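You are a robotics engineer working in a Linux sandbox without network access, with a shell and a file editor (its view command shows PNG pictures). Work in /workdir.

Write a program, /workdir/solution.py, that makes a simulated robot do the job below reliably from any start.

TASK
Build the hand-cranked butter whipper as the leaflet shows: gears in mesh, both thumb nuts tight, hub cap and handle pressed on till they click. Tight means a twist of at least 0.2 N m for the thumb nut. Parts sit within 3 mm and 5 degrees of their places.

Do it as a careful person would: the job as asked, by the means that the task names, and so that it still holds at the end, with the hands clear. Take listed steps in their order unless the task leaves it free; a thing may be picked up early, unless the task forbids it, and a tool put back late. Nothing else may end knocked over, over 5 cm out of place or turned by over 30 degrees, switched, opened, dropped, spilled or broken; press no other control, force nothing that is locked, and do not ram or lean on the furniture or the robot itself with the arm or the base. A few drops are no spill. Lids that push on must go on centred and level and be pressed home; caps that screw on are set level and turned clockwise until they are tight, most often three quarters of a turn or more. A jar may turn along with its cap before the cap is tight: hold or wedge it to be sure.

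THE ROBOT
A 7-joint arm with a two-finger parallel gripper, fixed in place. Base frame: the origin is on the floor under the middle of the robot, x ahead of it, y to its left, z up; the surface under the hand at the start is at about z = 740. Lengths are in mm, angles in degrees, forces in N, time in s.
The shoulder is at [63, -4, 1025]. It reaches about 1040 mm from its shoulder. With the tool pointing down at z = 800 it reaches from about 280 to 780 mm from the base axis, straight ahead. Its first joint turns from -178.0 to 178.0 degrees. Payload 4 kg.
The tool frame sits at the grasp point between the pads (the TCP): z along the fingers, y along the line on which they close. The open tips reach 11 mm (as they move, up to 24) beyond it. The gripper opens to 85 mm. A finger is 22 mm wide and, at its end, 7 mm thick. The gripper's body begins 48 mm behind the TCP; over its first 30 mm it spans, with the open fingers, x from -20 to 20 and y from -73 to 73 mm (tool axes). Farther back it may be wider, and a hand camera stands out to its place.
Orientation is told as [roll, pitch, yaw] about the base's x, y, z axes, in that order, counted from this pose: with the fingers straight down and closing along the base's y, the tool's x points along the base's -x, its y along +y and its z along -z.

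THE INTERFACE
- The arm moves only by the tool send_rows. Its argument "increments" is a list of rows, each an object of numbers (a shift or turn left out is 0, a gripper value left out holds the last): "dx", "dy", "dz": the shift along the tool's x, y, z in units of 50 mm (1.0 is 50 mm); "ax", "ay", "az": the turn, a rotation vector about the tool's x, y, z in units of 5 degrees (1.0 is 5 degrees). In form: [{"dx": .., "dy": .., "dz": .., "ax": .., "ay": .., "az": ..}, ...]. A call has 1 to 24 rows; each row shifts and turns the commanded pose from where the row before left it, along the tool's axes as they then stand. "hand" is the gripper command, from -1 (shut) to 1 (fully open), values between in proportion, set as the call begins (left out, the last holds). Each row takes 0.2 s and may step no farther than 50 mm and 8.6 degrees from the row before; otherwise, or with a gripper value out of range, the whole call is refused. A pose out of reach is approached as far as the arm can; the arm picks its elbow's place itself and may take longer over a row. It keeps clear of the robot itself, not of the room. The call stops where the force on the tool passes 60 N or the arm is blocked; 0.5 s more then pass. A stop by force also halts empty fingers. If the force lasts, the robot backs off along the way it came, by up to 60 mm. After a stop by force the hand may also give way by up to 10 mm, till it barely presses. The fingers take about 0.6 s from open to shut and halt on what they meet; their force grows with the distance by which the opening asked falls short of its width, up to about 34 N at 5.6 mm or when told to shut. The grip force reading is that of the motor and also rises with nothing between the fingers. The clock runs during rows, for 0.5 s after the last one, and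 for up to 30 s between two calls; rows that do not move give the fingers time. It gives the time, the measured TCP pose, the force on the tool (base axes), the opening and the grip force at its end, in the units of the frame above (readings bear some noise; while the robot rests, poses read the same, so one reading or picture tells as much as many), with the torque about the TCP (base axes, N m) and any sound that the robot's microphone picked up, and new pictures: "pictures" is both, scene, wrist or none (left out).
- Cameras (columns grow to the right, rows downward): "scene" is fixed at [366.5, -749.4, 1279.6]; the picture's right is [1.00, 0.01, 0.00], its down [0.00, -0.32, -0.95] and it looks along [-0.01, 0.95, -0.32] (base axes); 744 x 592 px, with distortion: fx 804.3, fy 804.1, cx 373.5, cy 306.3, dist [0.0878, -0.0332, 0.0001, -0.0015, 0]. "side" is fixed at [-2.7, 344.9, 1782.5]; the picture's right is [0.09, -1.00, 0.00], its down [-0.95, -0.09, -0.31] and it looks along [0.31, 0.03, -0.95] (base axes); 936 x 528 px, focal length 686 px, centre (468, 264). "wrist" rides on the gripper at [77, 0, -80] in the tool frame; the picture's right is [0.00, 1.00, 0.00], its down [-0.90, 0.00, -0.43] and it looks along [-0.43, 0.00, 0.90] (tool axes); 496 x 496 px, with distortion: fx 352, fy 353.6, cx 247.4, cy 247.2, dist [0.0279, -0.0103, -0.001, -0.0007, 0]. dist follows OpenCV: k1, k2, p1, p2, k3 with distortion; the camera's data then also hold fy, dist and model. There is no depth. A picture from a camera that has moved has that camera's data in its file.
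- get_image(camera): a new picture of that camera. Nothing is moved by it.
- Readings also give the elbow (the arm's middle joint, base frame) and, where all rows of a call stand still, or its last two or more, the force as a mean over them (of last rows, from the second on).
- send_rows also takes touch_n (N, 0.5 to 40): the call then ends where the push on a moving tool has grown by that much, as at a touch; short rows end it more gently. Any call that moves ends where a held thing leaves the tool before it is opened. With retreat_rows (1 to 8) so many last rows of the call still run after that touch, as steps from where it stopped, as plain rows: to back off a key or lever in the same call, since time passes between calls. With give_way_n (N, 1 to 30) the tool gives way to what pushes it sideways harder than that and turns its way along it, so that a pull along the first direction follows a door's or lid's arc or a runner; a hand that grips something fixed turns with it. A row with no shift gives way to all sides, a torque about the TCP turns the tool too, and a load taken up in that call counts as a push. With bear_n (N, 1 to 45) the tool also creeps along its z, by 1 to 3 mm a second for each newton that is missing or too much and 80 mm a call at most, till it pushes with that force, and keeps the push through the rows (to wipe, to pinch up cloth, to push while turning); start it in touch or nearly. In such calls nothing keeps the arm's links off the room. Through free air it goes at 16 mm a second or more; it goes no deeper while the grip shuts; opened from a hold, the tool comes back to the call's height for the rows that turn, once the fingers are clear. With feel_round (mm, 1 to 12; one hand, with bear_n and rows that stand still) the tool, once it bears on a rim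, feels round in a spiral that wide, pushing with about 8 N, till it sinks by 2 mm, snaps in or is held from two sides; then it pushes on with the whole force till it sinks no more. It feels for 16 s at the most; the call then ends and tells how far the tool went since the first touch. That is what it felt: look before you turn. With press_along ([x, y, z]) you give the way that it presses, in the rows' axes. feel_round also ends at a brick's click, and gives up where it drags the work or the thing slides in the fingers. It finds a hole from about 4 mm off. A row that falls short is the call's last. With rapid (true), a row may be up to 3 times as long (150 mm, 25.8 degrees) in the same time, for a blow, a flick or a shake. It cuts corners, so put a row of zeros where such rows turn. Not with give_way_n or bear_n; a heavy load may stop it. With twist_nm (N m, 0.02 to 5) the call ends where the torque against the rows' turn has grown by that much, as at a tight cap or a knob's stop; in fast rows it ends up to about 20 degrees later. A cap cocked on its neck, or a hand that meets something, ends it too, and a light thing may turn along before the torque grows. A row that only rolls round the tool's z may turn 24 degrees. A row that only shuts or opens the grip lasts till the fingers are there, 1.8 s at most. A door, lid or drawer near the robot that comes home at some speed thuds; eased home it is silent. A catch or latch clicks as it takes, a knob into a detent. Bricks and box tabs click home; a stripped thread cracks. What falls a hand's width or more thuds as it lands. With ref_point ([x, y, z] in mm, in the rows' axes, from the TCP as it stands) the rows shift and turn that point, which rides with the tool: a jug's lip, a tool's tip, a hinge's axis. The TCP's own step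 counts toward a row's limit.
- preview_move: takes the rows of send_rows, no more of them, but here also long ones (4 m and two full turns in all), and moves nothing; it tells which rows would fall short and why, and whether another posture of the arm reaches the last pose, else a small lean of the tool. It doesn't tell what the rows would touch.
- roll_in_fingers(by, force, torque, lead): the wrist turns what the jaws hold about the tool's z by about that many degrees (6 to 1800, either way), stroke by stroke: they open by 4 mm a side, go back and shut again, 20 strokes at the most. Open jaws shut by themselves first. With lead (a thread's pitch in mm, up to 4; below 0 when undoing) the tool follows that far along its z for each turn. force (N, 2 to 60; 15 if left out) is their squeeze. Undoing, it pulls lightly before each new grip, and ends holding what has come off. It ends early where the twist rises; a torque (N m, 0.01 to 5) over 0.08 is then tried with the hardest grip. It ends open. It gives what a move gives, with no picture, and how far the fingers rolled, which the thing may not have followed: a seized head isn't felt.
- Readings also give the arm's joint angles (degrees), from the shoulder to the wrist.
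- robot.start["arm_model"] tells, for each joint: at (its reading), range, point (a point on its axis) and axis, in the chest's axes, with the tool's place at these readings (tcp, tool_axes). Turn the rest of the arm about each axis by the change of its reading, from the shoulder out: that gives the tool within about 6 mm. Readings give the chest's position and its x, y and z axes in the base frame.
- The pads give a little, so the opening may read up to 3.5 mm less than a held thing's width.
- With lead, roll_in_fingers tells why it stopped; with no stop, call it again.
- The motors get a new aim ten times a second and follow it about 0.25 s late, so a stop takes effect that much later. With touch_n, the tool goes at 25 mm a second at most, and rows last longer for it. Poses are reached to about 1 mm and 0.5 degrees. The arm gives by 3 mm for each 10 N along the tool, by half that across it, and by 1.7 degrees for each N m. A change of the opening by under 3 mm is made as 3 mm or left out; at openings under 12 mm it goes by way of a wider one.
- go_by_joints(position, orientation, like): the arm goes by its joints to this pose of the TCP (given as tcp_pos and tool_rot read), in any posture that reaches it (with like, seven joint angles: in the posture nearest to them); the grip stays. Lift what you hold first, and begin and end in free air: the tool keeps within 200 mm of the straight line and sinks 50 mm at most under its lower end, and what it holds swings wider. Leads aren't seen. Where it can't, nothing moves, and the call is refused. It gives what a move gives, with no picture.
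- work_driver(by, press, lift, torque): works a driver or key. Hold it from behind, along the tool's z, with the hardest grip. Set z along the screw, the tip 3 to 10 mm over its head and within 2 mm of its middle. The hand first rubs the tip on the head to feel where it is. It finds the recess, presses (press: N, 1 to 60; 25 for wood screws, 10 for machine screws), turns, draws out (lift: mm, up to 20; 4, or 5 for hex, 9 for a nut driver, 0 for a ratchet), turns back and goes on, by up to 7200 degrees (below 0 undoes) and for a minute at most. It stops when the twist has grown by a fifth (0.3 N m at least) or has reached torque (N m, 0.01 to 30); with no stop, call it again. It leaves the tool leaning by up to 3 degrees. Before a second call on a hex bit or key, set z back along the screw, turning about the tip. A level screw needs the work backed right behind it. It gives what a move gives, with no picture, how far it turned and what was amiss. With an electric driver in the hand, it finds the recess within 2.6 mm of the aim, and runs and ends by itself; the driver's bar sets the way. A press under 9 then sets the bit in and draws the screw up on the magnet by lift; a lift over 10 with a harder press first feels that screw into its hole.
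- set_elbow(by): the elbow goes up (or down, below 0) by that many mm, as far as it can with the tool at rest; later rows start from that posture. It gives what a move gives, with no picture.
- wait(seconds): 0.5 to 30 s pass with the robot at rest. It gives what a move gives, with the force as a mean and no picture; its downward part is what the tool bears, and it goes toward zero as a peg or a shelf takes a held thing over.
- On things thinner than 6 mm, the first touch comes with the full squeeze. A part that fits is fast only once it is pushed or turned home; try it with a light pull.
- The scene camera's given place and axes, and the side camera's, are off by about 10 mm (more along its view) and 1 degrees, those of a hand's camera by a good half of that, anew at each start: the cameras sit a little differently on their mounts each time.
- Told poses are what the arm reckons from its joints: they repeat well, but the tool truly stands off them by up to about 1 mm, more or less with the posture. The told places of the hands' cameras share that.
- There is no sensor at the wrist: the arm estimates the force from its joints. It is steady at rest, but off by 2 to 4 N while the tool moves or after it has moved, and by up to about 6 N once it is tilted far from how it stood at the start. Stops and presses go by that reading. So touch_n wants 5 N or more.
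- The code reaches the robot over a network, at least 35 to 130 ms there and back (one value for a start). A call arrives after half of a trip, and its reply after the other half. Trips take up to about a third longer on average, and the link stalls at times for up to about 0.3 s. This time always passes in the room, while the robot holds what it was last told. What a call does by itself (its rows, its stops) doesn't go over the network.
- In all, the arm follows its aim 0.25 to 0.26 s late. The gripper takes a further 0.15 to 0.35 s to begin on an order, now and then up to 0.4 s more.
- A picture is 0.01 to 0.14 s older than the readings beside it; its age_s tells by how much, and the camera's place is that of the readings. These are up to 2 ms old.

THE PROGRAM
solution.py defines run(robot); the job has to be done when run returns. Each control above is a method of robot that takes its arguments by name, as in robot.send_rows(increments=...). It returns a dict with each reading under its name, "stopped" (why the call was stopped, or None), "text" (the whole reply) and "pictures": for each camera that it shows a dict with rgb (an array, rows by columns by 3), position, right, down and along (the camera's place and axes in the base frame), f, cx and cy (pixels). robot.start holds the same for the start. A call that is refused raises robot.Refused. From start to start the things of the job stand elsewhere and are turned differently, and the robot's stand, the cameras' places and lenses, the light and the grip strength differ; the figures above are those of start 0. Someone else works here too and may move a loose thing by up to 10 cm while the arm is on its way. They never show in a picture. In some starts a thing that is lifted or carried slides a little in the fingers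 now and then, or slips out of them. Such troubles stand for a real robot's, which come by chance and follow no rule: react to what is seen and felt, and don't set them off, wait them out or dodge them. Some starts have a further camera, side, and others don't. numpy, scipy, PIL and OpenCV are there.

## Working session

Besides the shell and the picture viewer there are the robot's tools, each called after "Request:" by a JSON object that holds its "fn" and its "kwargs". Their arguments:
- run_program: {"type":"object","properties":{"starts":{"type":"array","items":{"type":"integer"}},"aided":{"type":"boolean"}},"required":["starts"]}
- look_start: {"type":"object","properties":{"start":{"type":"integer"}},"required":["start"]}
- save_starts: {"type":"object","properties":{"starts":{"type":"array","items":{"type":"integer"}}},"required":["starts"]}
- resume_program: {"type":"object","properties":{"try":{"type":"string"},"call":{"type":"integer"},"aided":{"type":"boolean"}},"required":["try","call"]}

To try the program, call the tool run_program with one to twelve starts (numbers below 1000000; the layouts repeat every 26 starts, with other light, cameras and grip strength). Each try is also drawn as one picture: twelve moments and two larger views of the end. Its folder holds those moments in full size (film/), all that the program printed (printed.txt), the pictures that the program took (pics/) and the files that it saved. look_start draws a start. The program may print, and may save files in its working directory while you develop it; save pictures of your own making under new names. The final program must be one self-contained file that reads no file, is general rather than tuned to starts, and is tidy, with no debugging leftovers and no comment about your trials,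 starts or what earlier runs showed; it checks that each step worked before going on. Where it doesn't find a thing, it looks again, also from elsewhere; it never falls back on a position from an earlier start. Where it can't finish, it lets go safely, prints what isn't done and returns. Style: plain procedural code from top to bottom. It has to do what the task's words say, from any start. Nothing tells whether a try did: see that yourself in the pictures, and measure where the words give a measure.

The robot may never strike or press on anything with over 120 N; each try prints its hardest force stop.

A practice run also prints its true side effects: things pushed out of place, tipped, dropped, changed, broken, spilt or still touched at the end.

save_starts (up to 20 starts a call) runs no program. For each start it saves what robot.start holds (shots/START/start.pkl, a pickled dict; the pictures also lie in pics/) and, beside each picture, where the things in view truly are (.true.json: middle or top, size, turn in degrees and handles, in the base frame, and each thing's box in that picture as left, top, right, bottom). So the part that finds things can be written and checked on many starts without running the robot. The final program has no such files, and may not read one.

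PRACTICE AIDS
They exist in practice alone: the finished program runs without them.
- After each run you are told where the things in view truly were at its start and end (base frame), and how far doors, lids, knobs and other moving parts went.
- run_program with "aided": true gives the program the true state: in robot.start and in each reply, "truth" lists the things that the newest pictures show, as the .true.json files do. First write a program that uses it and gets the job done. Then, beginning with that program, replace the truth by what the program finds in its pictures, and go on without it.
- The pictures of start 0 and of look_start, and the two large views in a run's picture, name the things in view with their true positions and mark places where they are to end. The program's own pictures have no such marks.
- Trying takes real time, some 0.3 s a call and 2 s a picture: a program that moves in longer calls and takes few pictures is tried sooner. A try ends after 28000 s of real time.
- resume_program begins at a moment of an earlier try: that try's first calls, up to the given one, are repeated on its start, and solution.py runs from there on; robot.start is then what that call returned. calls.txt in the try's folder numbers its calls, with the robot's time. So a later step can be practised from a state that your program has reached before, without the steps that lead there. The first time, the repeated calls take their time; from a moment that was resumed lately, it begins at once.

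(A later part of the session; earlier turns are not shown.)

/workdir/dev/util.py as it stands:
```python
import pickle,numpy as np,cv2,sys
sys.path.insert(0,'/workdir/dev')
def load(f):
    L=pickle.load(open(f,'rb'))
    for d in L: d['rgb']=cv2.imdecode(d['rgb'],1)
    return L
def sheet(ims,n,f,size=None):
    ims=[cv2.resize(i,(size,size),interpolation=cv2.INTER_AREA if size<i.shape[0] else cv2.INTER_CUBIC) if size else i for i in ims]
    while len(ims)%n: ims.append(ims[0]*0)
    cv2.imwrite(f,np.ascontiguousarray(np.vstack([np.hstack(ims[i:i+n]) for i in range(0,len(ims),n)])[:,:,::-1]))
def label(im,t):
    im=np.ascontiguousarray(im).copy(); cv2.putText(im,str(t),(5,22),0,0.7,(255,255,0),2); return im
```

```bash
cd /workdir; ls; ls src dev tmp runs
```

```text
dev
pics
runs
shots
solution.py
src
start0
tmp
dev:
base0.py
collect.py
exp1.py
exp2.py
exp_core.py
lab.py
meas.py
plot.py
show.py
sift_cal.py
util.py

runs:
003_start20
004_start0
005_start0
006_start0
007_start22
008_start35
008_start38
008_start50
009_start26
009_start27
009_start28
009_start29
009_start30
009_start31
009_start32
009_start33
009_start34
009_start36
009_start37
009_start39
010_start27
010_start30
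010_start31
010_start33
010_start34
010_start36
010_start37
010_start40
010_start41
011_start0
012_start0
013_start0
014_start0
015_start0
016_start0
017_start0
018_start0
019_start0
020_start0
021_start0
022_start0

src:
10_geometry.py
20_shapes.py
30_vision.py

tmp:
P0.pkl
a.jpg
a.png
b.png
c.png
d.png
m_scene_0.jpg
m_scene_1.jpg
m_scene_2.jpg
m_side_0.jpg
m_side_1.jpg
m_wrist_0.jpg
m_wrist_1.jpg
t1.py
t2.py
t3.py
t4.py
tr.py
```

```bash
cd /workdir; cat src/10_geometry.py src/20_shapes.py
```

```text
"""Builds the hand-cranked butter whipper in the order of its leaflet.

Poses are 4 x 4 matrices in mm and degrees. A part's frame lies in the middle of its underside, z up. Parts are found
by fitting the edges of their known shapes to the wrist camera's pictures, which is calibrated anew on every run.
"""
from types import SimpleNamespace

import cv2
import numpy as np
from numpy.linalg import inv, norm
from scipy.spatial.transform import Rotation

TABLE = 740.0
SHOULDER = np.array([60.0, 0.0, 1025.0])
UPPER_ARM, FOREARM, HAND_LENGTH = 420.8, 314.3, 310.0
DOWN = np.diag([-1.0, 1.0, -1.0, 1.0])  # the tool pointing down at yaw 0

S = SimpleNamespace()  # all that the program knows about the robot and the table


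# ---------------------------------------------------------------- poses

def turn(x=0.0, y=0.0, z=0.0):
    pose = np.eye(4)
    pose[:3, :3] = cv2.Rodrigues(np.radians([x, y, z]))[0]
    return pose


def at(x=0.0, y=0.0, z=0.0, yaw=0.0):
    pose = turn(z=yaw)
    pose[:3, 3] = x, y, z
    return pose


def nudge(change):
    """The pose of three shifts and a rotation vector."""
    return at(*change[:3]) @ turn(*change[3:6])


def rotvec(pose):
    return Rotation.from_matrix(pose[:3, :3]).as_rotvec(degrees=True)


def apply(pose, points):
    return points @ pose[:3, :3].T + pose[:3, 3]


def unit(vectors):
    return vectors / np.maximum(norm(vectors, axis=-1, keepdims=True), 1e-9)


def wrap(angle, period=360.0):
    return (angle + period / 2) % period - period / 2


def yaw_of(pose):
    return np.degrees(np.arctan2(pose[1, 0], pose[0, 0]))


def tilt_of(pose):
    return np.degrees(np.arccos(np.clip(pose[2, 2], -1, 1)))


def apart(a, b):
    return norm(a[:2, 3] - b[:2, 3])


def azimuth(pose):
    return np.degrees(np.arctan2(pose[1, 3] - SHOULDER[1], pose[0, 3] - SHOULDER[0]))


def radius(pose):
    return norm(pose[:2, 3] - SHOULDER[:2])


def polar(angle, distance, z):
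    """The frame at that azimuth and distance from the shoulder, with its x pointing outwards."""
    return at(*SHOULDER[:2], z, angle) @ at(distance)


# ---------------------------------------------------------------- shapes of the parts

def ring(radii, angles, x=0.0, y=0.0):
    return np.column_stack([x + radii * np.cos(np.radians(angles)), y + radii * np.sin(np.radians(angles))])


def circle(r, x=0.0, y=0.0):
    return ring(r, np.arange(0, 360, 5.0), x, y)


def hexagon(flats):
    return ring(flats / np.sqrt(3), np.arange(30, 390, 60.0))


def hull(*outlines):
    return cv2.convexHull(np.vstack(outlines).astype(np.float32))[:, 0].astype(float)


def teeth(count, root, tip):
    radii = np.array([root, (root + tip) / 2, tip, tip, (root + tip) / 2, root])
    sides = np.array([-1.55, -1.3, -0.65, 0.65, 1.3, 1.55])
    return np.vstack([ring(radii, k * 360 / count + np.degrees(sides / radii)) for k in range(count)])


def lid_outline():
    ear = ring(13.0, np.arange(-90, 91, 10.0), 68)
    half = np.vstack([ear, ring(52.0, np.linspace(14.5, 165.5, 60))])
    return np.vstack([half, -half])


def along(points):
    """Points about 1 mm apart on a polyline, and its direction at each."""
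    lengths = np.r_[0, np.cumsum(norm(np.diff(points, axis=0), axis=1))]
    count = max(1, round(lengths[-1]))
    where = (np.arange(count) + 0.5) * lengths[-1] / count
    spots = [np.column_stack([np.interp(where + d, lengths, c) for c in points.T]) for d in (0, -0.3, 0.3)]
    return spots[0], unit(spots[2] - spots[1])


def loop(outline, z, weight=1.0, side=1):
    """Edge rows (point, direction, way out of the solid, weight) of a level anticlockwise outline."""
    points, ways = along(np.column_stack([np.vstack([outline, outline[:1]]), np.full(len(outline) + 1, z)]))
    outs = side * np.cross(ways, [0, 0, 1]) + [0, 0, 1]
    return np.column_stack([points, ways, outs, np.full(len(points), weight)])


def piece(edges=(), flanks=(), slabs=()):
    return SimpleNamespace(edges=list(edges), flanks=list(flanks), slabs=list(slabs))


def plate(outline, z0, z1, foot=0.4):
    return piece([loop(outline, z1)] + [loop(outline, z0, foot)] * (foot > 0), slabs=[(outline, z0, z1, 1)])


def hole(outline, z0, z1):
    return piece([loop(outline, z1, side=-1)], slabs=[(outline, z0, z1, 0)])


def lathe(profile, rims, x=0.0, y=0.0):
    """A turned solid with the profile [(r, z), ...]; rims gives the weights of the profile's sharp corners."""
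    points, ways = along(np.array(profile, float))
    points, ways = points[ways[:, 1] > 0.2], ways[ways[:, 1] > 0.2]
    flanks = [[x, y, z, 0, 0, 1, r, dr / dz] for (r, z), (dr, dz) in zip(points, ways)]
    edges = [loop(circle(profile[k][0], x, y), profile[k][1], weight) for k, weight in rims.items()]
    return piece(edges, [np.array(flanks)], [(circle(r, x, y), z - 0.5, z + 0.5, 1) for r, z in points])


def wire(corners, r):
    points, ways = along(corners)
    return piece(flanks=[np.column_stack([points, ways, np.full(len(points), r), np.zeros(len(points))])])


def shape(*pieces):
    """Joins pieces into sharp edges, round flanks and a grid of solid millimetre cubes."""
    edges = np.vstack([e for p in pieces for e in p.edges])
    flanks = np.vstack([np.zeros((0, 8))] + [f for p in pieces for f in p.flanks])
    slabs = [s for p in pieces for s in p.slabs]
    corners = np.vstack([s[0] for s in slabs])
    low = np.floor(np.r_[corners.min(0), min(s[1] for s in slabs)]) - 2
    high = np.ceil(np.r_[corners.max(0), max(s[2] for s in slabs)]) + 2
    solid = np.zeros((high - low).astype(int), bool)
    for outline, z0, z1, filled in slabs:
        fine = np.zeros((solid.shape[0] * 5, solid.shape[1] * 5), np.uint8)
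        cv2.fillPoly(fine, [np.int32(np.round((outline - low[:2])[:, ::-1] * 5 - 0.5))], 1)
        solid[fine[2::5, 2::5] > 0, int(z0 - low[2] + 0.5):int(z1 - low[2] + 0.5)] = filled
    skin = solid & ~(np.roll(solid, -1, 2) & np.roll(solid, 1, 2) & np.roll(solid, 1, 0) & np.roll(solid, -1, 0)
                     & np.roll(solid, 1, 1) & np.roll(solid, -1, 1))
    return SimpleNamespace(edges=edges, flanks=flanks, solid=solid, low=low, skin=np.argwhere(skin) + low + 0.5)


POST_X = 68.0
RED_X = 23.25
BLUE_XY = (5.0, 35.6)
CRANK_LENGTH = 49.5


def post(x):
    return lathe([(7, 14), (7, 84.3), (3.9, 84.3), (3.9, 132.5), (2.9, 134)], {1: 1, 3: 0.3, 4: 0.7}, x)


def beater_loop(angle, r, top):
    corners = [[7, 0, 2.7], [r - 4, 0, 2.7], [r, 0, 6.7], [r, 0, top - 4], [r - 4, 0, top], [5, 0, top + 4.7]]
    return wire(apply(turn(z=angle), np.array(corners, float)), 1.1)


SHAPES = {
    'base': shape(plate(hull(*[circle(23, x, y) for x in (-64.7, 64.7) for y in (-32.8, 32.8)]), 1, 13.3),
                  plate(circle(51.2), 13, 18.7, 0), hole(circle(46.7), 14, 18.7), post(-POST_X), post(POST_X)),
    'bowl': shape(lathe([(46, 0), (46, 70)], {0: 0.3, 1: 1}), hole(circle(43.6), 3, 70)),
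    'beater': shape(lathe([(7, 0), (7, 20), (5.1, 22), (5.1, 69.5)], {3: 0.3}), plate(hexagon(7.8), 69.5, 78, 0),
                    plate(hexagon(5.2), 78, 80, 0), *[beater_loop(a, 36, 40.2) for a in (60, 180, 300)],
                    *[beater_loop(a, 27, 29.3) for a in (0, 120, 240)]),
    'lid': shape(plate(lid_outline(), 0, 6), hole(circle(5.6), 0, 6), hole(circle(4.4, -POST_X), 0, 6),
                 hole(circle(4.4, POST_X), 0, 6),
                 lathe([(7, 6), (7, 19), (3.9, 19), (3.9, 38), (2.3, 40)], {0: 0.3, 1: 0.5, 4: 0.5}, RED_X),
                 lathe([(3.9, 6), (3.9, 29), (2.3, 31)], {0: 0.3, 2: 0.5}, *BLUE_XY)),
    'pinion': shape(plate(teeth(12, 9.3, 13.7), 0, 10), hole(hexagon(8.4), 0, 10)),
    'blue gear': shape(plate(teeth(24, 21.1, 25.5), 0, 10), plate(teeth(12, 9.3, 13.7), 10, 23, 0),
                       hole(circle(4.1), 0, 23)),
    'red gear': shape(plate(teeth(28, 25.1, 29.5), 0, 10), lathe([(9, 10), (9, 35.3)], {1: 0.5}),
                      plate(hexagon(13), 35, 45, 0), lathe([(3.7, 45), (3.7, 53), (2.7, 54)], {2: 0.5})),
    'sleeve': shape(lathe([(8.5, 0), (8.5, 26)], {0: 0.7, 1: 1}), hole(circle(5.2), 0, 26)),
    'bar': shape(plate(hull(circle(14, -POST_X), circle(14, POST_X)), 0, 6), hole(circle(9.5, RED_X), 0, 6),
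                 hole(circle(4.3, -POST_X), 0, 6), hole(circle(4.3, POST_X), 0, 6)),
    'nut': shape(lathe([(13.4, 0), (13.4, 13)], {0: 0.5, 1: 1}), hole(circle(4.3), 0, 13)),
    'crank': shape(plate(hull(circle(13), circle(9, CRANK_LENGTH)), 0, 10), hole(hexagon(13.3), 0, 10),
                   lathe([(3.9, 10), (3.9, 24.5), (2.7, 26)], {0: 0.3, 2: 0.5}, CRANK_LENGTH)),
    'cap': shape(lathe([(10, 0), (10, 10.7), (8.5, 12.3), (5, 13)], {0: 0.7, 1: 1})),
    'handle': shape(lathe([(9, 0), (9, 7.7), (13, 16.3), (13, 28.8), (8, 33.5), (5, 35)], {0: 1})),
}
```

```bash
cd /workdir; cat src/30_vision.py dev/lab.py
```

```text
# ---------------------------------------------------------------- fitting shapes to pictures

def tool_of(reply):
    pose = np.eye(4)
    pose[:3, :3] = Rotation.from_euler('xyz', reply['tool_rot'], degrees=True).as_matrix()
    return at(*reply['tcp_pos']) @ pose @ DOWN


def view_of(reply, camera='wrist'):
    """A picture freed of distortion, with the told poses of the camera and the tool."""
    shot = reply['pictures'][camera]
    lens = np.array([[shot['f'], 0, shot['cx']], [0, shot.get('fy', shot['f']), shot['cy']], [0, 0, 1]])
    rgb = cv2.undistort(np.asarray(shot['rgb'], np.float32), lens, np.array(shot.get('dist', np.zeros(5)), float))
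    told = at(*shot['position'])
    u, _, v = np.linalg.svd(np.column_stack([shot['right'], shot['down'], shot['along']]))
    told[:3, :3] = u @ v
    return SimpleNamespace(rgb=cv2.GaussianBlur(rgb, (0, 0), 0.6), lens=lens, told=told, tool=tool_of(reply),
                           gap=reply['finger_gap'])


def camera_of(view):
    return view.told @ S.mount


def project(view, points):
    """Pixels of points given in the camera's frame."""
    return points[..., :2] / np.maximum(points[..., 2:], 1.0) * view.lens.diagonal()[:2] + view.lens[:2, 2]


def fingertip(gap):
    """How far the fingertips reach beyond the TCP."""
    return np.sqrt(57.49 ** 2 - (gap / 2 - 5.7) ** 2) - 33


def finger_boxes(gap):
    """Boxes (low and high corner, tool frame) round the finger on the +y side."""
    y, z = gap / 2, fingertip(gap)
    return np.array([[[-11, y, z - 38], [11, y + 7.5, z]], [[-8, y + 6, z - 45], [8, y + 14, z - 9]],
                     [[-14, y + 2, z - 60], [14, y + 24, z - 34]], [[-20, min(y + 2, 9), -90], [20, y + 42, z - 50]]])


def behind_fingers(view, points, margin=1.0):
    """Which of the points (base frame) the fingers hide from the camera."""
    to_tool = inv(view.tool)
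    eye = apply(to_tool, camera_of(view)[:3, 3])
    rays = apply(to_tool, points) - eye + 1e-6
    hidden = np.zeros(len(points), bool)
    for box in finger_boxes(view.gap) + [[-margin] * 3, [margin] * 3]:
        for side in (1, -1):
            ends = (box[:, None] * [1, side, 1] - eye) / rays
            enter, leave = ends.min(0).max(1), ends.max(0).min(1)
            hidden |= (enter < leave) & (enter < 1)
    return hidden


def behind_solid(form, points, eye):
    """Which of the points the solid hides from the eye, all in the solid's frame."""
    ways = unit(eye - points) + 1e-6
    ends = (np.array([form.low, form.low + form.solid.shape])[:, None] - points) / ways
    enter, leave = np.maximum(ends.min(0).max(1), 0.5), ends.max(0).min(1)
    hidden = enter < leave
    if hidden.any():
        steps = enter[hidden, None] + np.arange(0, (leave - enter)[hidden].max(), 1.3)
        cells = points[hidden, None] + steps[..., None] * ways[hidden, None] - form.low
        cells = np.clip(cells.astype(int), 0, np.array(form.solid.shape) - 1)
        hidden[hidden] = form.solid[cells[..., 0], cells[..., 1], cells[..., 2]].any(1)
    return hidden


def contour(form, eye):
    """The shape's edge rows, with the outlines that its round flanks show to the eye."""
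    centres, axes, radii, slopes = form.flanks[:, :3], form.flanks[:, 3:6], form.flanks[:, 6:7], form.flanks[:, 7:]
    height = ((eye - centres) * axes).sum(1, keepdims=True)
    across = eye - centres - height * axes
    cos = (radii + slopes * height) / np.maximum(norm(across, axis=1, keepdims=True), 1e-6)
    rows = [form.edges]
    for side in (1, -1):
        outs = cos * unit(across) + side * np.sqrt(np.maximum(1 - cos ** 2, 0)) * np.cross(axes, unit(across))
        row = np.column_stack([centres + radii * outs, unit(axes + slopes * outs), outs, np.full(len(cos), 0.7)])
        rows.append(row[np.abs(cos[:, 0]) < 0.97])
    return np.vstack(rows)


def visible_edges(view, form, pose, others=()):
    """The edge rows of a shape that the view shows; others are (shape, pose) of things that may hide them."""
    camera = camera_of(view)
    eye = apply(inv(pose), camera[:3, 3])
    rows = contour(form, eye)
    rows = rows[::max(1, int(norm(eye) / 150), len(rows) // 700)]
    local = apply(inv(camera) @ pose, rows[:, :3])
    pixels = project(view, local)
    rows = rows[(local[:, 2] > 20) & (pixels > 8).all(1) & (pixels < np.array(view.rgb.shape[1::-1]) - 9).all(1)]
    if form.solid is None:
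        return rows
    rows = rows[~behind_solid(form, rows[:, :3] + 0.9 * rows[:, 6:9], eye)]
    rows = rows[~behind_fingers(view, apply(pose, rows[:, :3]))]
    for other, place in others:
        starts = apply(inv(place) @ pose, rows[:, :3] + 0.9 * rows[:, 6:9])
        rows = rows[~behind_solid(other, starts, apply(inv(place), camera[:3, 3]))]
    return rows


def nearest_edges(view, pixels, normals, span):
    """For each pixel, the distance along its normal to the likeliest edge, and that edge's strength (0 to 1)."""
    offsets = np.arange(-span - 1.5, span + 1.6, 0.5)
    line = pixels[:, None] + offsets[:, None] * normals[:, None]
    sideways = (normals[:, ::-1] * [1, -1])[:, None]
    colour = sum(cv2.remap(view.rgb, np.float32(line + k * sideways), None, cv2.INTER_LINEAR,
                           borderMode=cv2.BORDER_REPLICATE) for k in (-1, 0, 1)) / 3
    slope = norm(colour[:, 2:] - colour[:, :-2], axis=2)
    before, middle, after = slope[:, :-2], slope[:, 1:-1], slope[:, 2:]
    strength = np.tanh(np.maximum(middle - 2.5, 0) / (colour[:, 2:-2].mean(2) + 30) / 0.1)
    strength *= (middle >= before) & (middle > after)
    offsets = offsets[2:-2] + 0.25 * (after - before) / np.maximum(2 * middle - before - after, 1e-6)
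    merit = strength * middle ** 0.25 * np.exp(-0.5 * (offsets / (0.8 * span)) ** 2)
    best = np.arange(len(pixels)), merit.argmax(1)
    return np.clip(offsets[best], -span - 1, span + 1), strength[best]


def match_edges(view, rows, seen_as, span):
    """Compares edge rows, posed in the camera's frame by seen_as, with the picture."""
    pixels = project(view, apply(seen_as, rows[:, :3]))
    ways = project(view, apply(seen_as, rows[:, :3] + 0.5 * rows[:, 3:6])) - pixels
    normals = unit(ways)[:, ::-1] * [1, -1]
    lengths = norm(ways, axis=1)
    offsets, strength = nearest_edges(view, pixels, normals, span)
    return pixels, normals, offsets, strength, rows[:, 9] * np.minimum(lengths / np.median(lengths), 1)


def adjust(sights, seen_as, spreads, spans):
    """Finds the values for which edges lie best on their pictures, kept near zero by their spreads.

    sights(values) lists (view, edge rows); seen_as(values) lists their poses in the camera's frame. Returns the
    values and the share of the edges that the pictures bear out.
    """
    spreads = np.array(spreads, float)
    values, free, share = np.zeros(len(spreads)), np.flatnonzero(spreads), 0.0
    for step, span in enumerate(spans):
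        if step % 3 == 0:
            edges = sights(values)
        moved = [seen_as(values + 0.01 * np.eye(len(values))[k]) for k in free]
        slopes, gaps, weights, fulls = [], [], [], []
        for k, ((view, rows), pose) in enumerate(zip(edges, seen_as(values))):
            if len(rows) > 3:
                pixels, normals, offsets, strength, weight = match_edges(view, rows, pose, span)
                shifted = np.array([project(view, apply(m[k], rows[:, :3])) for m in moved]).reshape(-1, len(rows), 2)
                slopes.append(((shifted - pixels) * normals).sum(2).T / 0.01)
                gaps.append(offsets)
                weights.append(weight * strength)
                fulls.append(weight)
        if not gaps:
            return values, 0.0
        slopes, gaps, weights, fulls = [np.concatenate(a) for a in (slopes, gaps, weights, fulls)]
        change, scale, prior = np.zeros(len(free)), 0.25 + 0.25 * span, spreads[free] ** -2.0
        for _ in range(4):
            trust = weights / (1 + ((gaps - slopes @ change) / scale) ** 2) / (2.5 * scale) ** 2
            change = np.linalg.solve(slopes.T * trust @ slopes + np.diag(prior),
                                     slopes.T * trust @ gaps - prior * values[free])
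        values[free] += change
        share = weights @ np.exp(-0.5 * ((gaps - slopes @ change) / 0.8) ** 2) / max(fulls.sum(), 15)
    return values, share


FINE = (3, 2, 2, 1.5, 1.5)
COARSE = (7, 5, 4) + FINE


def fit(name, pose, views, spreads, others=(), spans=FINE, axes=None):
    """Refines a part's pose; spreads tell how far it may shift and turn along the axes (the base's, if not given)."""
    pivot = at(*pose[:3, 3])
    if axes is not None:
        pivot[:3, :3] = axes[:3, :3]
    rest = inv(pivot) @ pose
    eyes = [inv(camera_of(view)) @ pivot for view in views]
    values, share = adjust(lambda v: [(w, visible_edges(w, SHAPES[name], pivot @ nudge(v) @ rest, others)) for w in views],
                           lambda v: [eye @ nudge(v) @ rest for eye in eyes], spreads, spans)
    return pivot @ nudge(values) @ rest, share
import sys,glob,pickle,time; sys.path.insert(0,'/workdir/dev')
for f in sorted(glob.glob('/workdir/src/*.py')): exec(compile(open(f).read(),f,'exec'))
from util import sheet,label
np.set_printoptions(precision=2,suppress=True,linewidth=170)
def mkview(d):
    p=dict(d); p['rgb']=cv2.imdecode(d['rgb'],1)
    v=view_of(dict(pictures={'wrist':p},tcp_pos=d['tcp_pos'],tool_rot=d['tool_rot'],finger_gap=d['finger_gap'])); v.tag=d.get('tag'); v.truth=d.get('truth'); v.raw=p['rgb']; return v
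def views(f):
    L=pickle.load(open(f,'rb'))
    if isinstance(L,dict): L=L['shots']
    return [mkview(d) for d in L]
def overlay(v,items,others=(),z=3,size=None,centre=None,fingers=False):
    im=cv2.resize(np.clip(255*(v.rgb/255)**0.8,0,255).astype(np.uint8),None,fx=z,fy=z,interpolation=cv2.INTER_CUBIC); allp=[]
    for form,pose in items:
        rows=visible_edges(v,SHAPES[form] if isinstance(form,str) else form,pose,others)
        px=project(v,apply(inv(camera_of(v))@pose,rows[:,:3])); allp.append(px)
        for p,w in zip(px,rows[:,9]): cv2.circle(im,tuple(np.round(((p+0.5)*z-0.5)*16).astype(int).tolist()),14,(0,255,255) if w>0.8 else (255,0,255),-1,cv2.LINE_AA,4)
    if fingers:
        u,w=np.meshgrid(np.arange(496),np.arange(496)); d=np.stack([(u-v.lens[0,2])/v.lens[0,0],(w-v.lens[1,2])/v.lens[1,1],u*0+1.],-1).reshape(-1,3)*400
        m=behind_fingers(v,apply(camera_of(v),d),0).reshape(496,496).astype(np.uint8)
        cv2.drawContours(im,cv2.findContours(cv2.resize(m,None,fx=z,fy=z),cv2.RETR_LIST,cv2.CHAIN_APPROX_NONE)[0],-1,(255,255,0),1)
    if size:
        allp=np.vstack(allp) if allp else np.zeros((0,2))
        c=(np.array(centre) if centre is not None else (allp.min(0)+allp.max(0))/2 if len(allp) else np.array([248,248]))*z
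        im=cv2.getRectSubPix(im,(size,size),(float(round(c[0]))-.5,float(round(c[1]))-.5))
    return im
LYING=at(z=13)@turn(y=90)@at(z=-17.5)
NAMES={'whipper base':'base','whipper bowl':'bowl','geared lid':'lid','bridge bar':'bar','wire beater':'beater','brass pinion':'pinion','blue double gear':'blue gear','red crank gear':'red gear','crank arm':'crank','black spacer sleeve':'sleeve','thumb nut':'nut','black hub cap':'cap','wooden crank handle':'handle','whipper leaflet':'leaflet'}
def true_pose(t):
    n=NAMES[t['name']]; c=t['centre']; z=c[2]-t['size'][2]/2
    if n=='handle' and t['tilt']>45: return at(c[0],c[1],c[2]-13,t['yaw'])@LYING
    if abs(z-740)<1: z=740
    P=at(c[0],c[1],z,t['yaw'])
    return P@at(-22) if n=='crank' else P@at(4,0) if n=='beater' else P
X0=nudge([1.7,-0.79,10.75,-0.61,-0.54,0.14])
```

```bash
cd /workdir; cat dev/exp_core.py; cat dev/exp1.py; cat dev/exp2.py
```

```text
import numpy as np, cv2, pickle
from types import SimpleNamespace
from scipy.spatial.transform import Rotation
TABLE=740.; SHOULDER=np.array([60.,0,1025]); FLIP=np.diag([-1.,1,-1,1])
S=SimpleNamespace(shots=[],n=0)
inv=np.linalg.inv
def turn(x=0,y=0,z=0):
    T=np.eye(4); T[:3,:3]=Rotation.from_rotvec([x,y,z],degrees=True).as_matrix(); return T
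def at(x=0,y=0,z=0,yaw=0):
    T=turn(z=yaw); T[:3,3]=x,y,z; return T
def tool_of(r):
    T=np.eye(4); T[:3,:3]=Rotation.from_euler('xyz',r['tool_rot'],degrees=True).as_matrix(); T=T@FLIP; T[:3,3]=r['tcp_pos']; return T
def az(T): return np.degrees(np.arctan2(T[1,3],T[0,3]-60))
def wrap(a,p=360): return (a+p/2)%p-p/2
def split(T):
    z=T[:3,2]; ax=np.cross([0,0,-1],z); s=np.linalg.norm(ax)
    lean=np.degrees(ax/s*np.arctan2(s,-z[2])) if s>1e-9 else np.zeros(3)
    M=turn(*-lean)@T@FLIP
    return lean,az(T)-180+wrap(np.degrees(np.arctan2(M[1,0],M[0,0]))-az(T)+180)
def path(A,B,step=45.,ang=8.):
    l0,y0=split(A); l1,y1=split(B)
    if A is S.aim: m=az(A)-180+S.r['joint angles'][6]; y0=m+wrap(y0-m)
    if np.allclose(A[:3,:3],B[:3,:3]): y1=y0
    d=B[:3,3]-A[:3,3]
    n=int(max(1,np.ceil(np.linalg.norm(d)/step),np.ceil((abs(y1-y0)+np.linalg.norm(l1-l0))/ang)))
    return [at(*A[:3,3]+d*t)@turn(*l0+(l1-l0)*t)@turn(z=y0+(y1-y0)*t)@FLIP for t in np.arange(1,n+1)/n]
def rows_of(poses,A):
    rows=[]
    for B in poses:
        D=inv(A)@B; a=Rotation.from_matrix(D[:3,:3]).as_rotvec(degrees=True)/5
        rows.append(dict(zip(('dx','dy','dz','ax','ay','az'),map(float,[*D[:3,3]/50,*a])))); A=B
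    return rows
def note(r,say=False):
    S.r=r; S.T=tool_of(r); S.n+=1
    if say: print(S.n,' | '.join(l for l in r['text'].split('\n') if not l.startswith(('chest','elbow','joints','clock','grasp','contact')))[:900])
    if r['stopped'] and 'row\'s line' in r['stopped']: S.aim=S.aim.copy(); S.aim[2,3]=S.T[2,3]
    elif r['stopped']: S.aim=S.T.copy()
    if r.get('truth'): S.truth=r['truth']
    extra=[l for l in r['text'].split('\n') if 'sound' in l.lower() or 'click' in l.lower()]
    if extra and not say: print(S.n,extra)
    return r
def send(poses,say=False,**kw):
    kw.setdefault('pictures','none')
    while poses:
        part,poses=poses[:24],poses[24:]
        r=S.robot.send_rows(increments=rows_of(part,S.aim),**kw); S.aim=part[-1]; note(r,say)
        if r['stopped']:
            if not say: print(S.n,'STOP',r['stopped'][:60],r['tcp_pos'])
            return False
        if np.linalg.norm(S.T[:3,3]-S.aim[:3,3])>40: print('SHORT',r['text']); raise SystemExit
    return True
def go(*way,step=45.,ang=8.,**kw):
    poses=[];A=S.aim
    for B in way: poses+=path(A,B,step,ang); A=B
    return send(poses,**kw)
def hand(gap,say=False):
    send([S.aim],hand=float(np.clip(gap/42.5-1,-1,1)),say=say)
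def snap(tag):
    send([S.aim],pictures='wrist'); r=S.r
    d={k:r[k] for k in ('tcp_pos','tool_rot','finger_gap','joint angles')}; d.update(r['pictures']['wrist']); d['tag']=tag; d['truth']=r.get('truth')
    d['rgb']=cv2.imencode('.png',d['rgb'])[1]; S.shots.append(d); pickle.dump(S.shots,open('shots.pkl','wb'))
def up(T,h): return at(z=h)@T
def high(T,z=990):
    T=T.copy(); T[2,3]=z; r=np.hypot(T[0,3]-60,T[1,3]); w=T[:3,3]-310*T[:3,2]-SHOULDER
    while np.linalg.norm(w)>705:
        T[:2,3]-=5*(T[:2,3]-[60,0])/np.hypot(T[0,3]-60,T[1,3]); w=T[:3,3]-310*T[:3,2]-SHOULDER
    return T
def tip(g): return 11+np.sqrt(57.49**2-(37-(85.4-g)/2)**2)-44
def rel(T): return split(T)[1]-az(T)
def reach(T): return np.linalg.norm(T[:3,3]-310*T[:3,2]-SHOULDER)
def grasp(x,y,z,yaw,tilt=0): return at(x,y,z,yaw)@FLIP@turn(y=tilt)@at(z=-24)
def settle(T):
    go(T)
    e=T[:3,3]-S.T[:3,3]
    if np.linalg.norm(e)>0.4: go(at(*e)@S.aim)
def pick(P,G,gap,tag):
    T=P@G; print(tag,'rel',round(rel(T)),'reach',round(reach(T)))
    go(high(S.aim),high(T),up(T,60) if reach(up(T,60))<715 else up(T,25),hand=gap/42.5-1); snap(tag+' above'); settle(T); snap(tag+' around')
    hand(0); print('  gap',S.r['finger_gap'],'force',S.r['grasp_force'],S.r['contact_force']); G=inv(P)@S.T
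    go(up(T,25),step=12); snap(tag+' lifted'); print('  lifted',S.r['finger_gap'],S.r['contact_force'],S.r['ft_torque'])
    return G
def hover(P,G,h,tag):
    T=P@G; print(tag,'place rel',round(rel(T)),'reach',round(reach(T)))
    go(high(S.aim),high(T)); settle(up(T,h)); snap(tag+' hover'); return T
def lower(T,past=3,n=8):
    go(up(T,-past),step=5,touch_n=n); left=S.T[2,3]-T[2,3]
    print('  lowered: left',round(left,1),'off',(S.T-T)[:2,3].round(1),S.r['contact_force'])
    return left
def feel(n=10,w=4,**kw):
    r=S.robot.send_rows(increments=[{}]*2,bear_n=n,feel_round=w,pictures='none',**kw); note(r,True); S.aim=S.T.copy()
def insert(T,tag):
    for i in range(3):
        if lower(T)<1.5: break
        snap(tag+' stuck'); feel()
def release(gap,tag,h=50):
    hand(gap); go(up(S.aim,h)); snap(tag+' done')
def best(P,Q,Gs):
    return min(Gs,key=lambda G:max(abs(rel(P@G)+180),abs(rel(Q@G)+180)))

def true(name):
    t=[t for t in S.truth if name in t['name']]
    print('   truth',name,[(o['centre'],o['yaw'],o['tilt']) for o in t]); return t[0] if t else None
def mesh(yawA,nA,nB,theta): return theta+180+(0.5-(yawA-theta)*nA/360)*360/nB
def best2(P,Qs,Gs): return min([(Q,G) for Q in Qs for G in Gs],key=lambda c:max(abs(rel(P@c[1])+180),abs(rel(c[0]@c[1])+180)))
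def run(robot):
    S.robot=robot; S.aim=tool_of(robot.start); note(robot.start); S.n=229
    known=set(robot.start); z0=S.T[2,3]
    def rep():
        print(round(S.T[2,3]-z0,1),S.r['contact_force'],[l for l in S.r['text'].split('\n') if l.split(':')[0] not in known])
    for i in range(8):
        go(up(S.aim,-2.5),step=1.3); rep()
    snap('x'); true('cap'); true('crank')
    for i in range(8):
        go(up(S.aim,4),step=2); rep()
    snap('x'); true('cap'); true('crank')
def run(robot):
    S.robot=robot; S.aim=tool_of(robot.start); note(robot.start); S.n=207
    L=at(305,546.5,740+84,51)
    go(at(-40,-60,20)@S.aim); go(at(300,450,980,-140)@FLIP)
    P=at(517,360,740,45)
    G=pick(P,grasp(0,0,3,180),36,'cap')
    Q=L@at(23.5,0,64,0)
    T=hover(Q,G,14,'cap'); lower(T,3,6); snap('cap on'); true('cap'); print('N',S.n)
    for i in range(6):
        go(up(S.aim,-2.5),step=1.3); print(S.T[2,3]-T[2,3],S.r['contact_force'],S.r['finger_gap'])
        if S.r['contact_force'][2]>35: break
    snap('pressed'); true('cap'); go(up(T,0.5)); release(34,'cap',40); true('cap'); print('N',S.n)
    P=at(504,481,753,101)@turn(y=90)@at(z=-17.5)
    G=inv(P)@at(504,481,753,101)@at(6.5,0,0)@grasp(0,0,0,180,-15)@at(z=8)
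    G=pick(P,G,42,'handle'); print('N',S.n)
    go(high(S.aim))
    for y in range(0,360,30):
        T=L@at(71.5,0,64,y)@G; poses=path(S.aim,up(T,40),100,20)
        r=robot.preview_move(increments=rows_of(poses,S.aim)); print(y,round(rel(T)),round(reach(T)),split(T)[0].round(),r['text'][:200])
```

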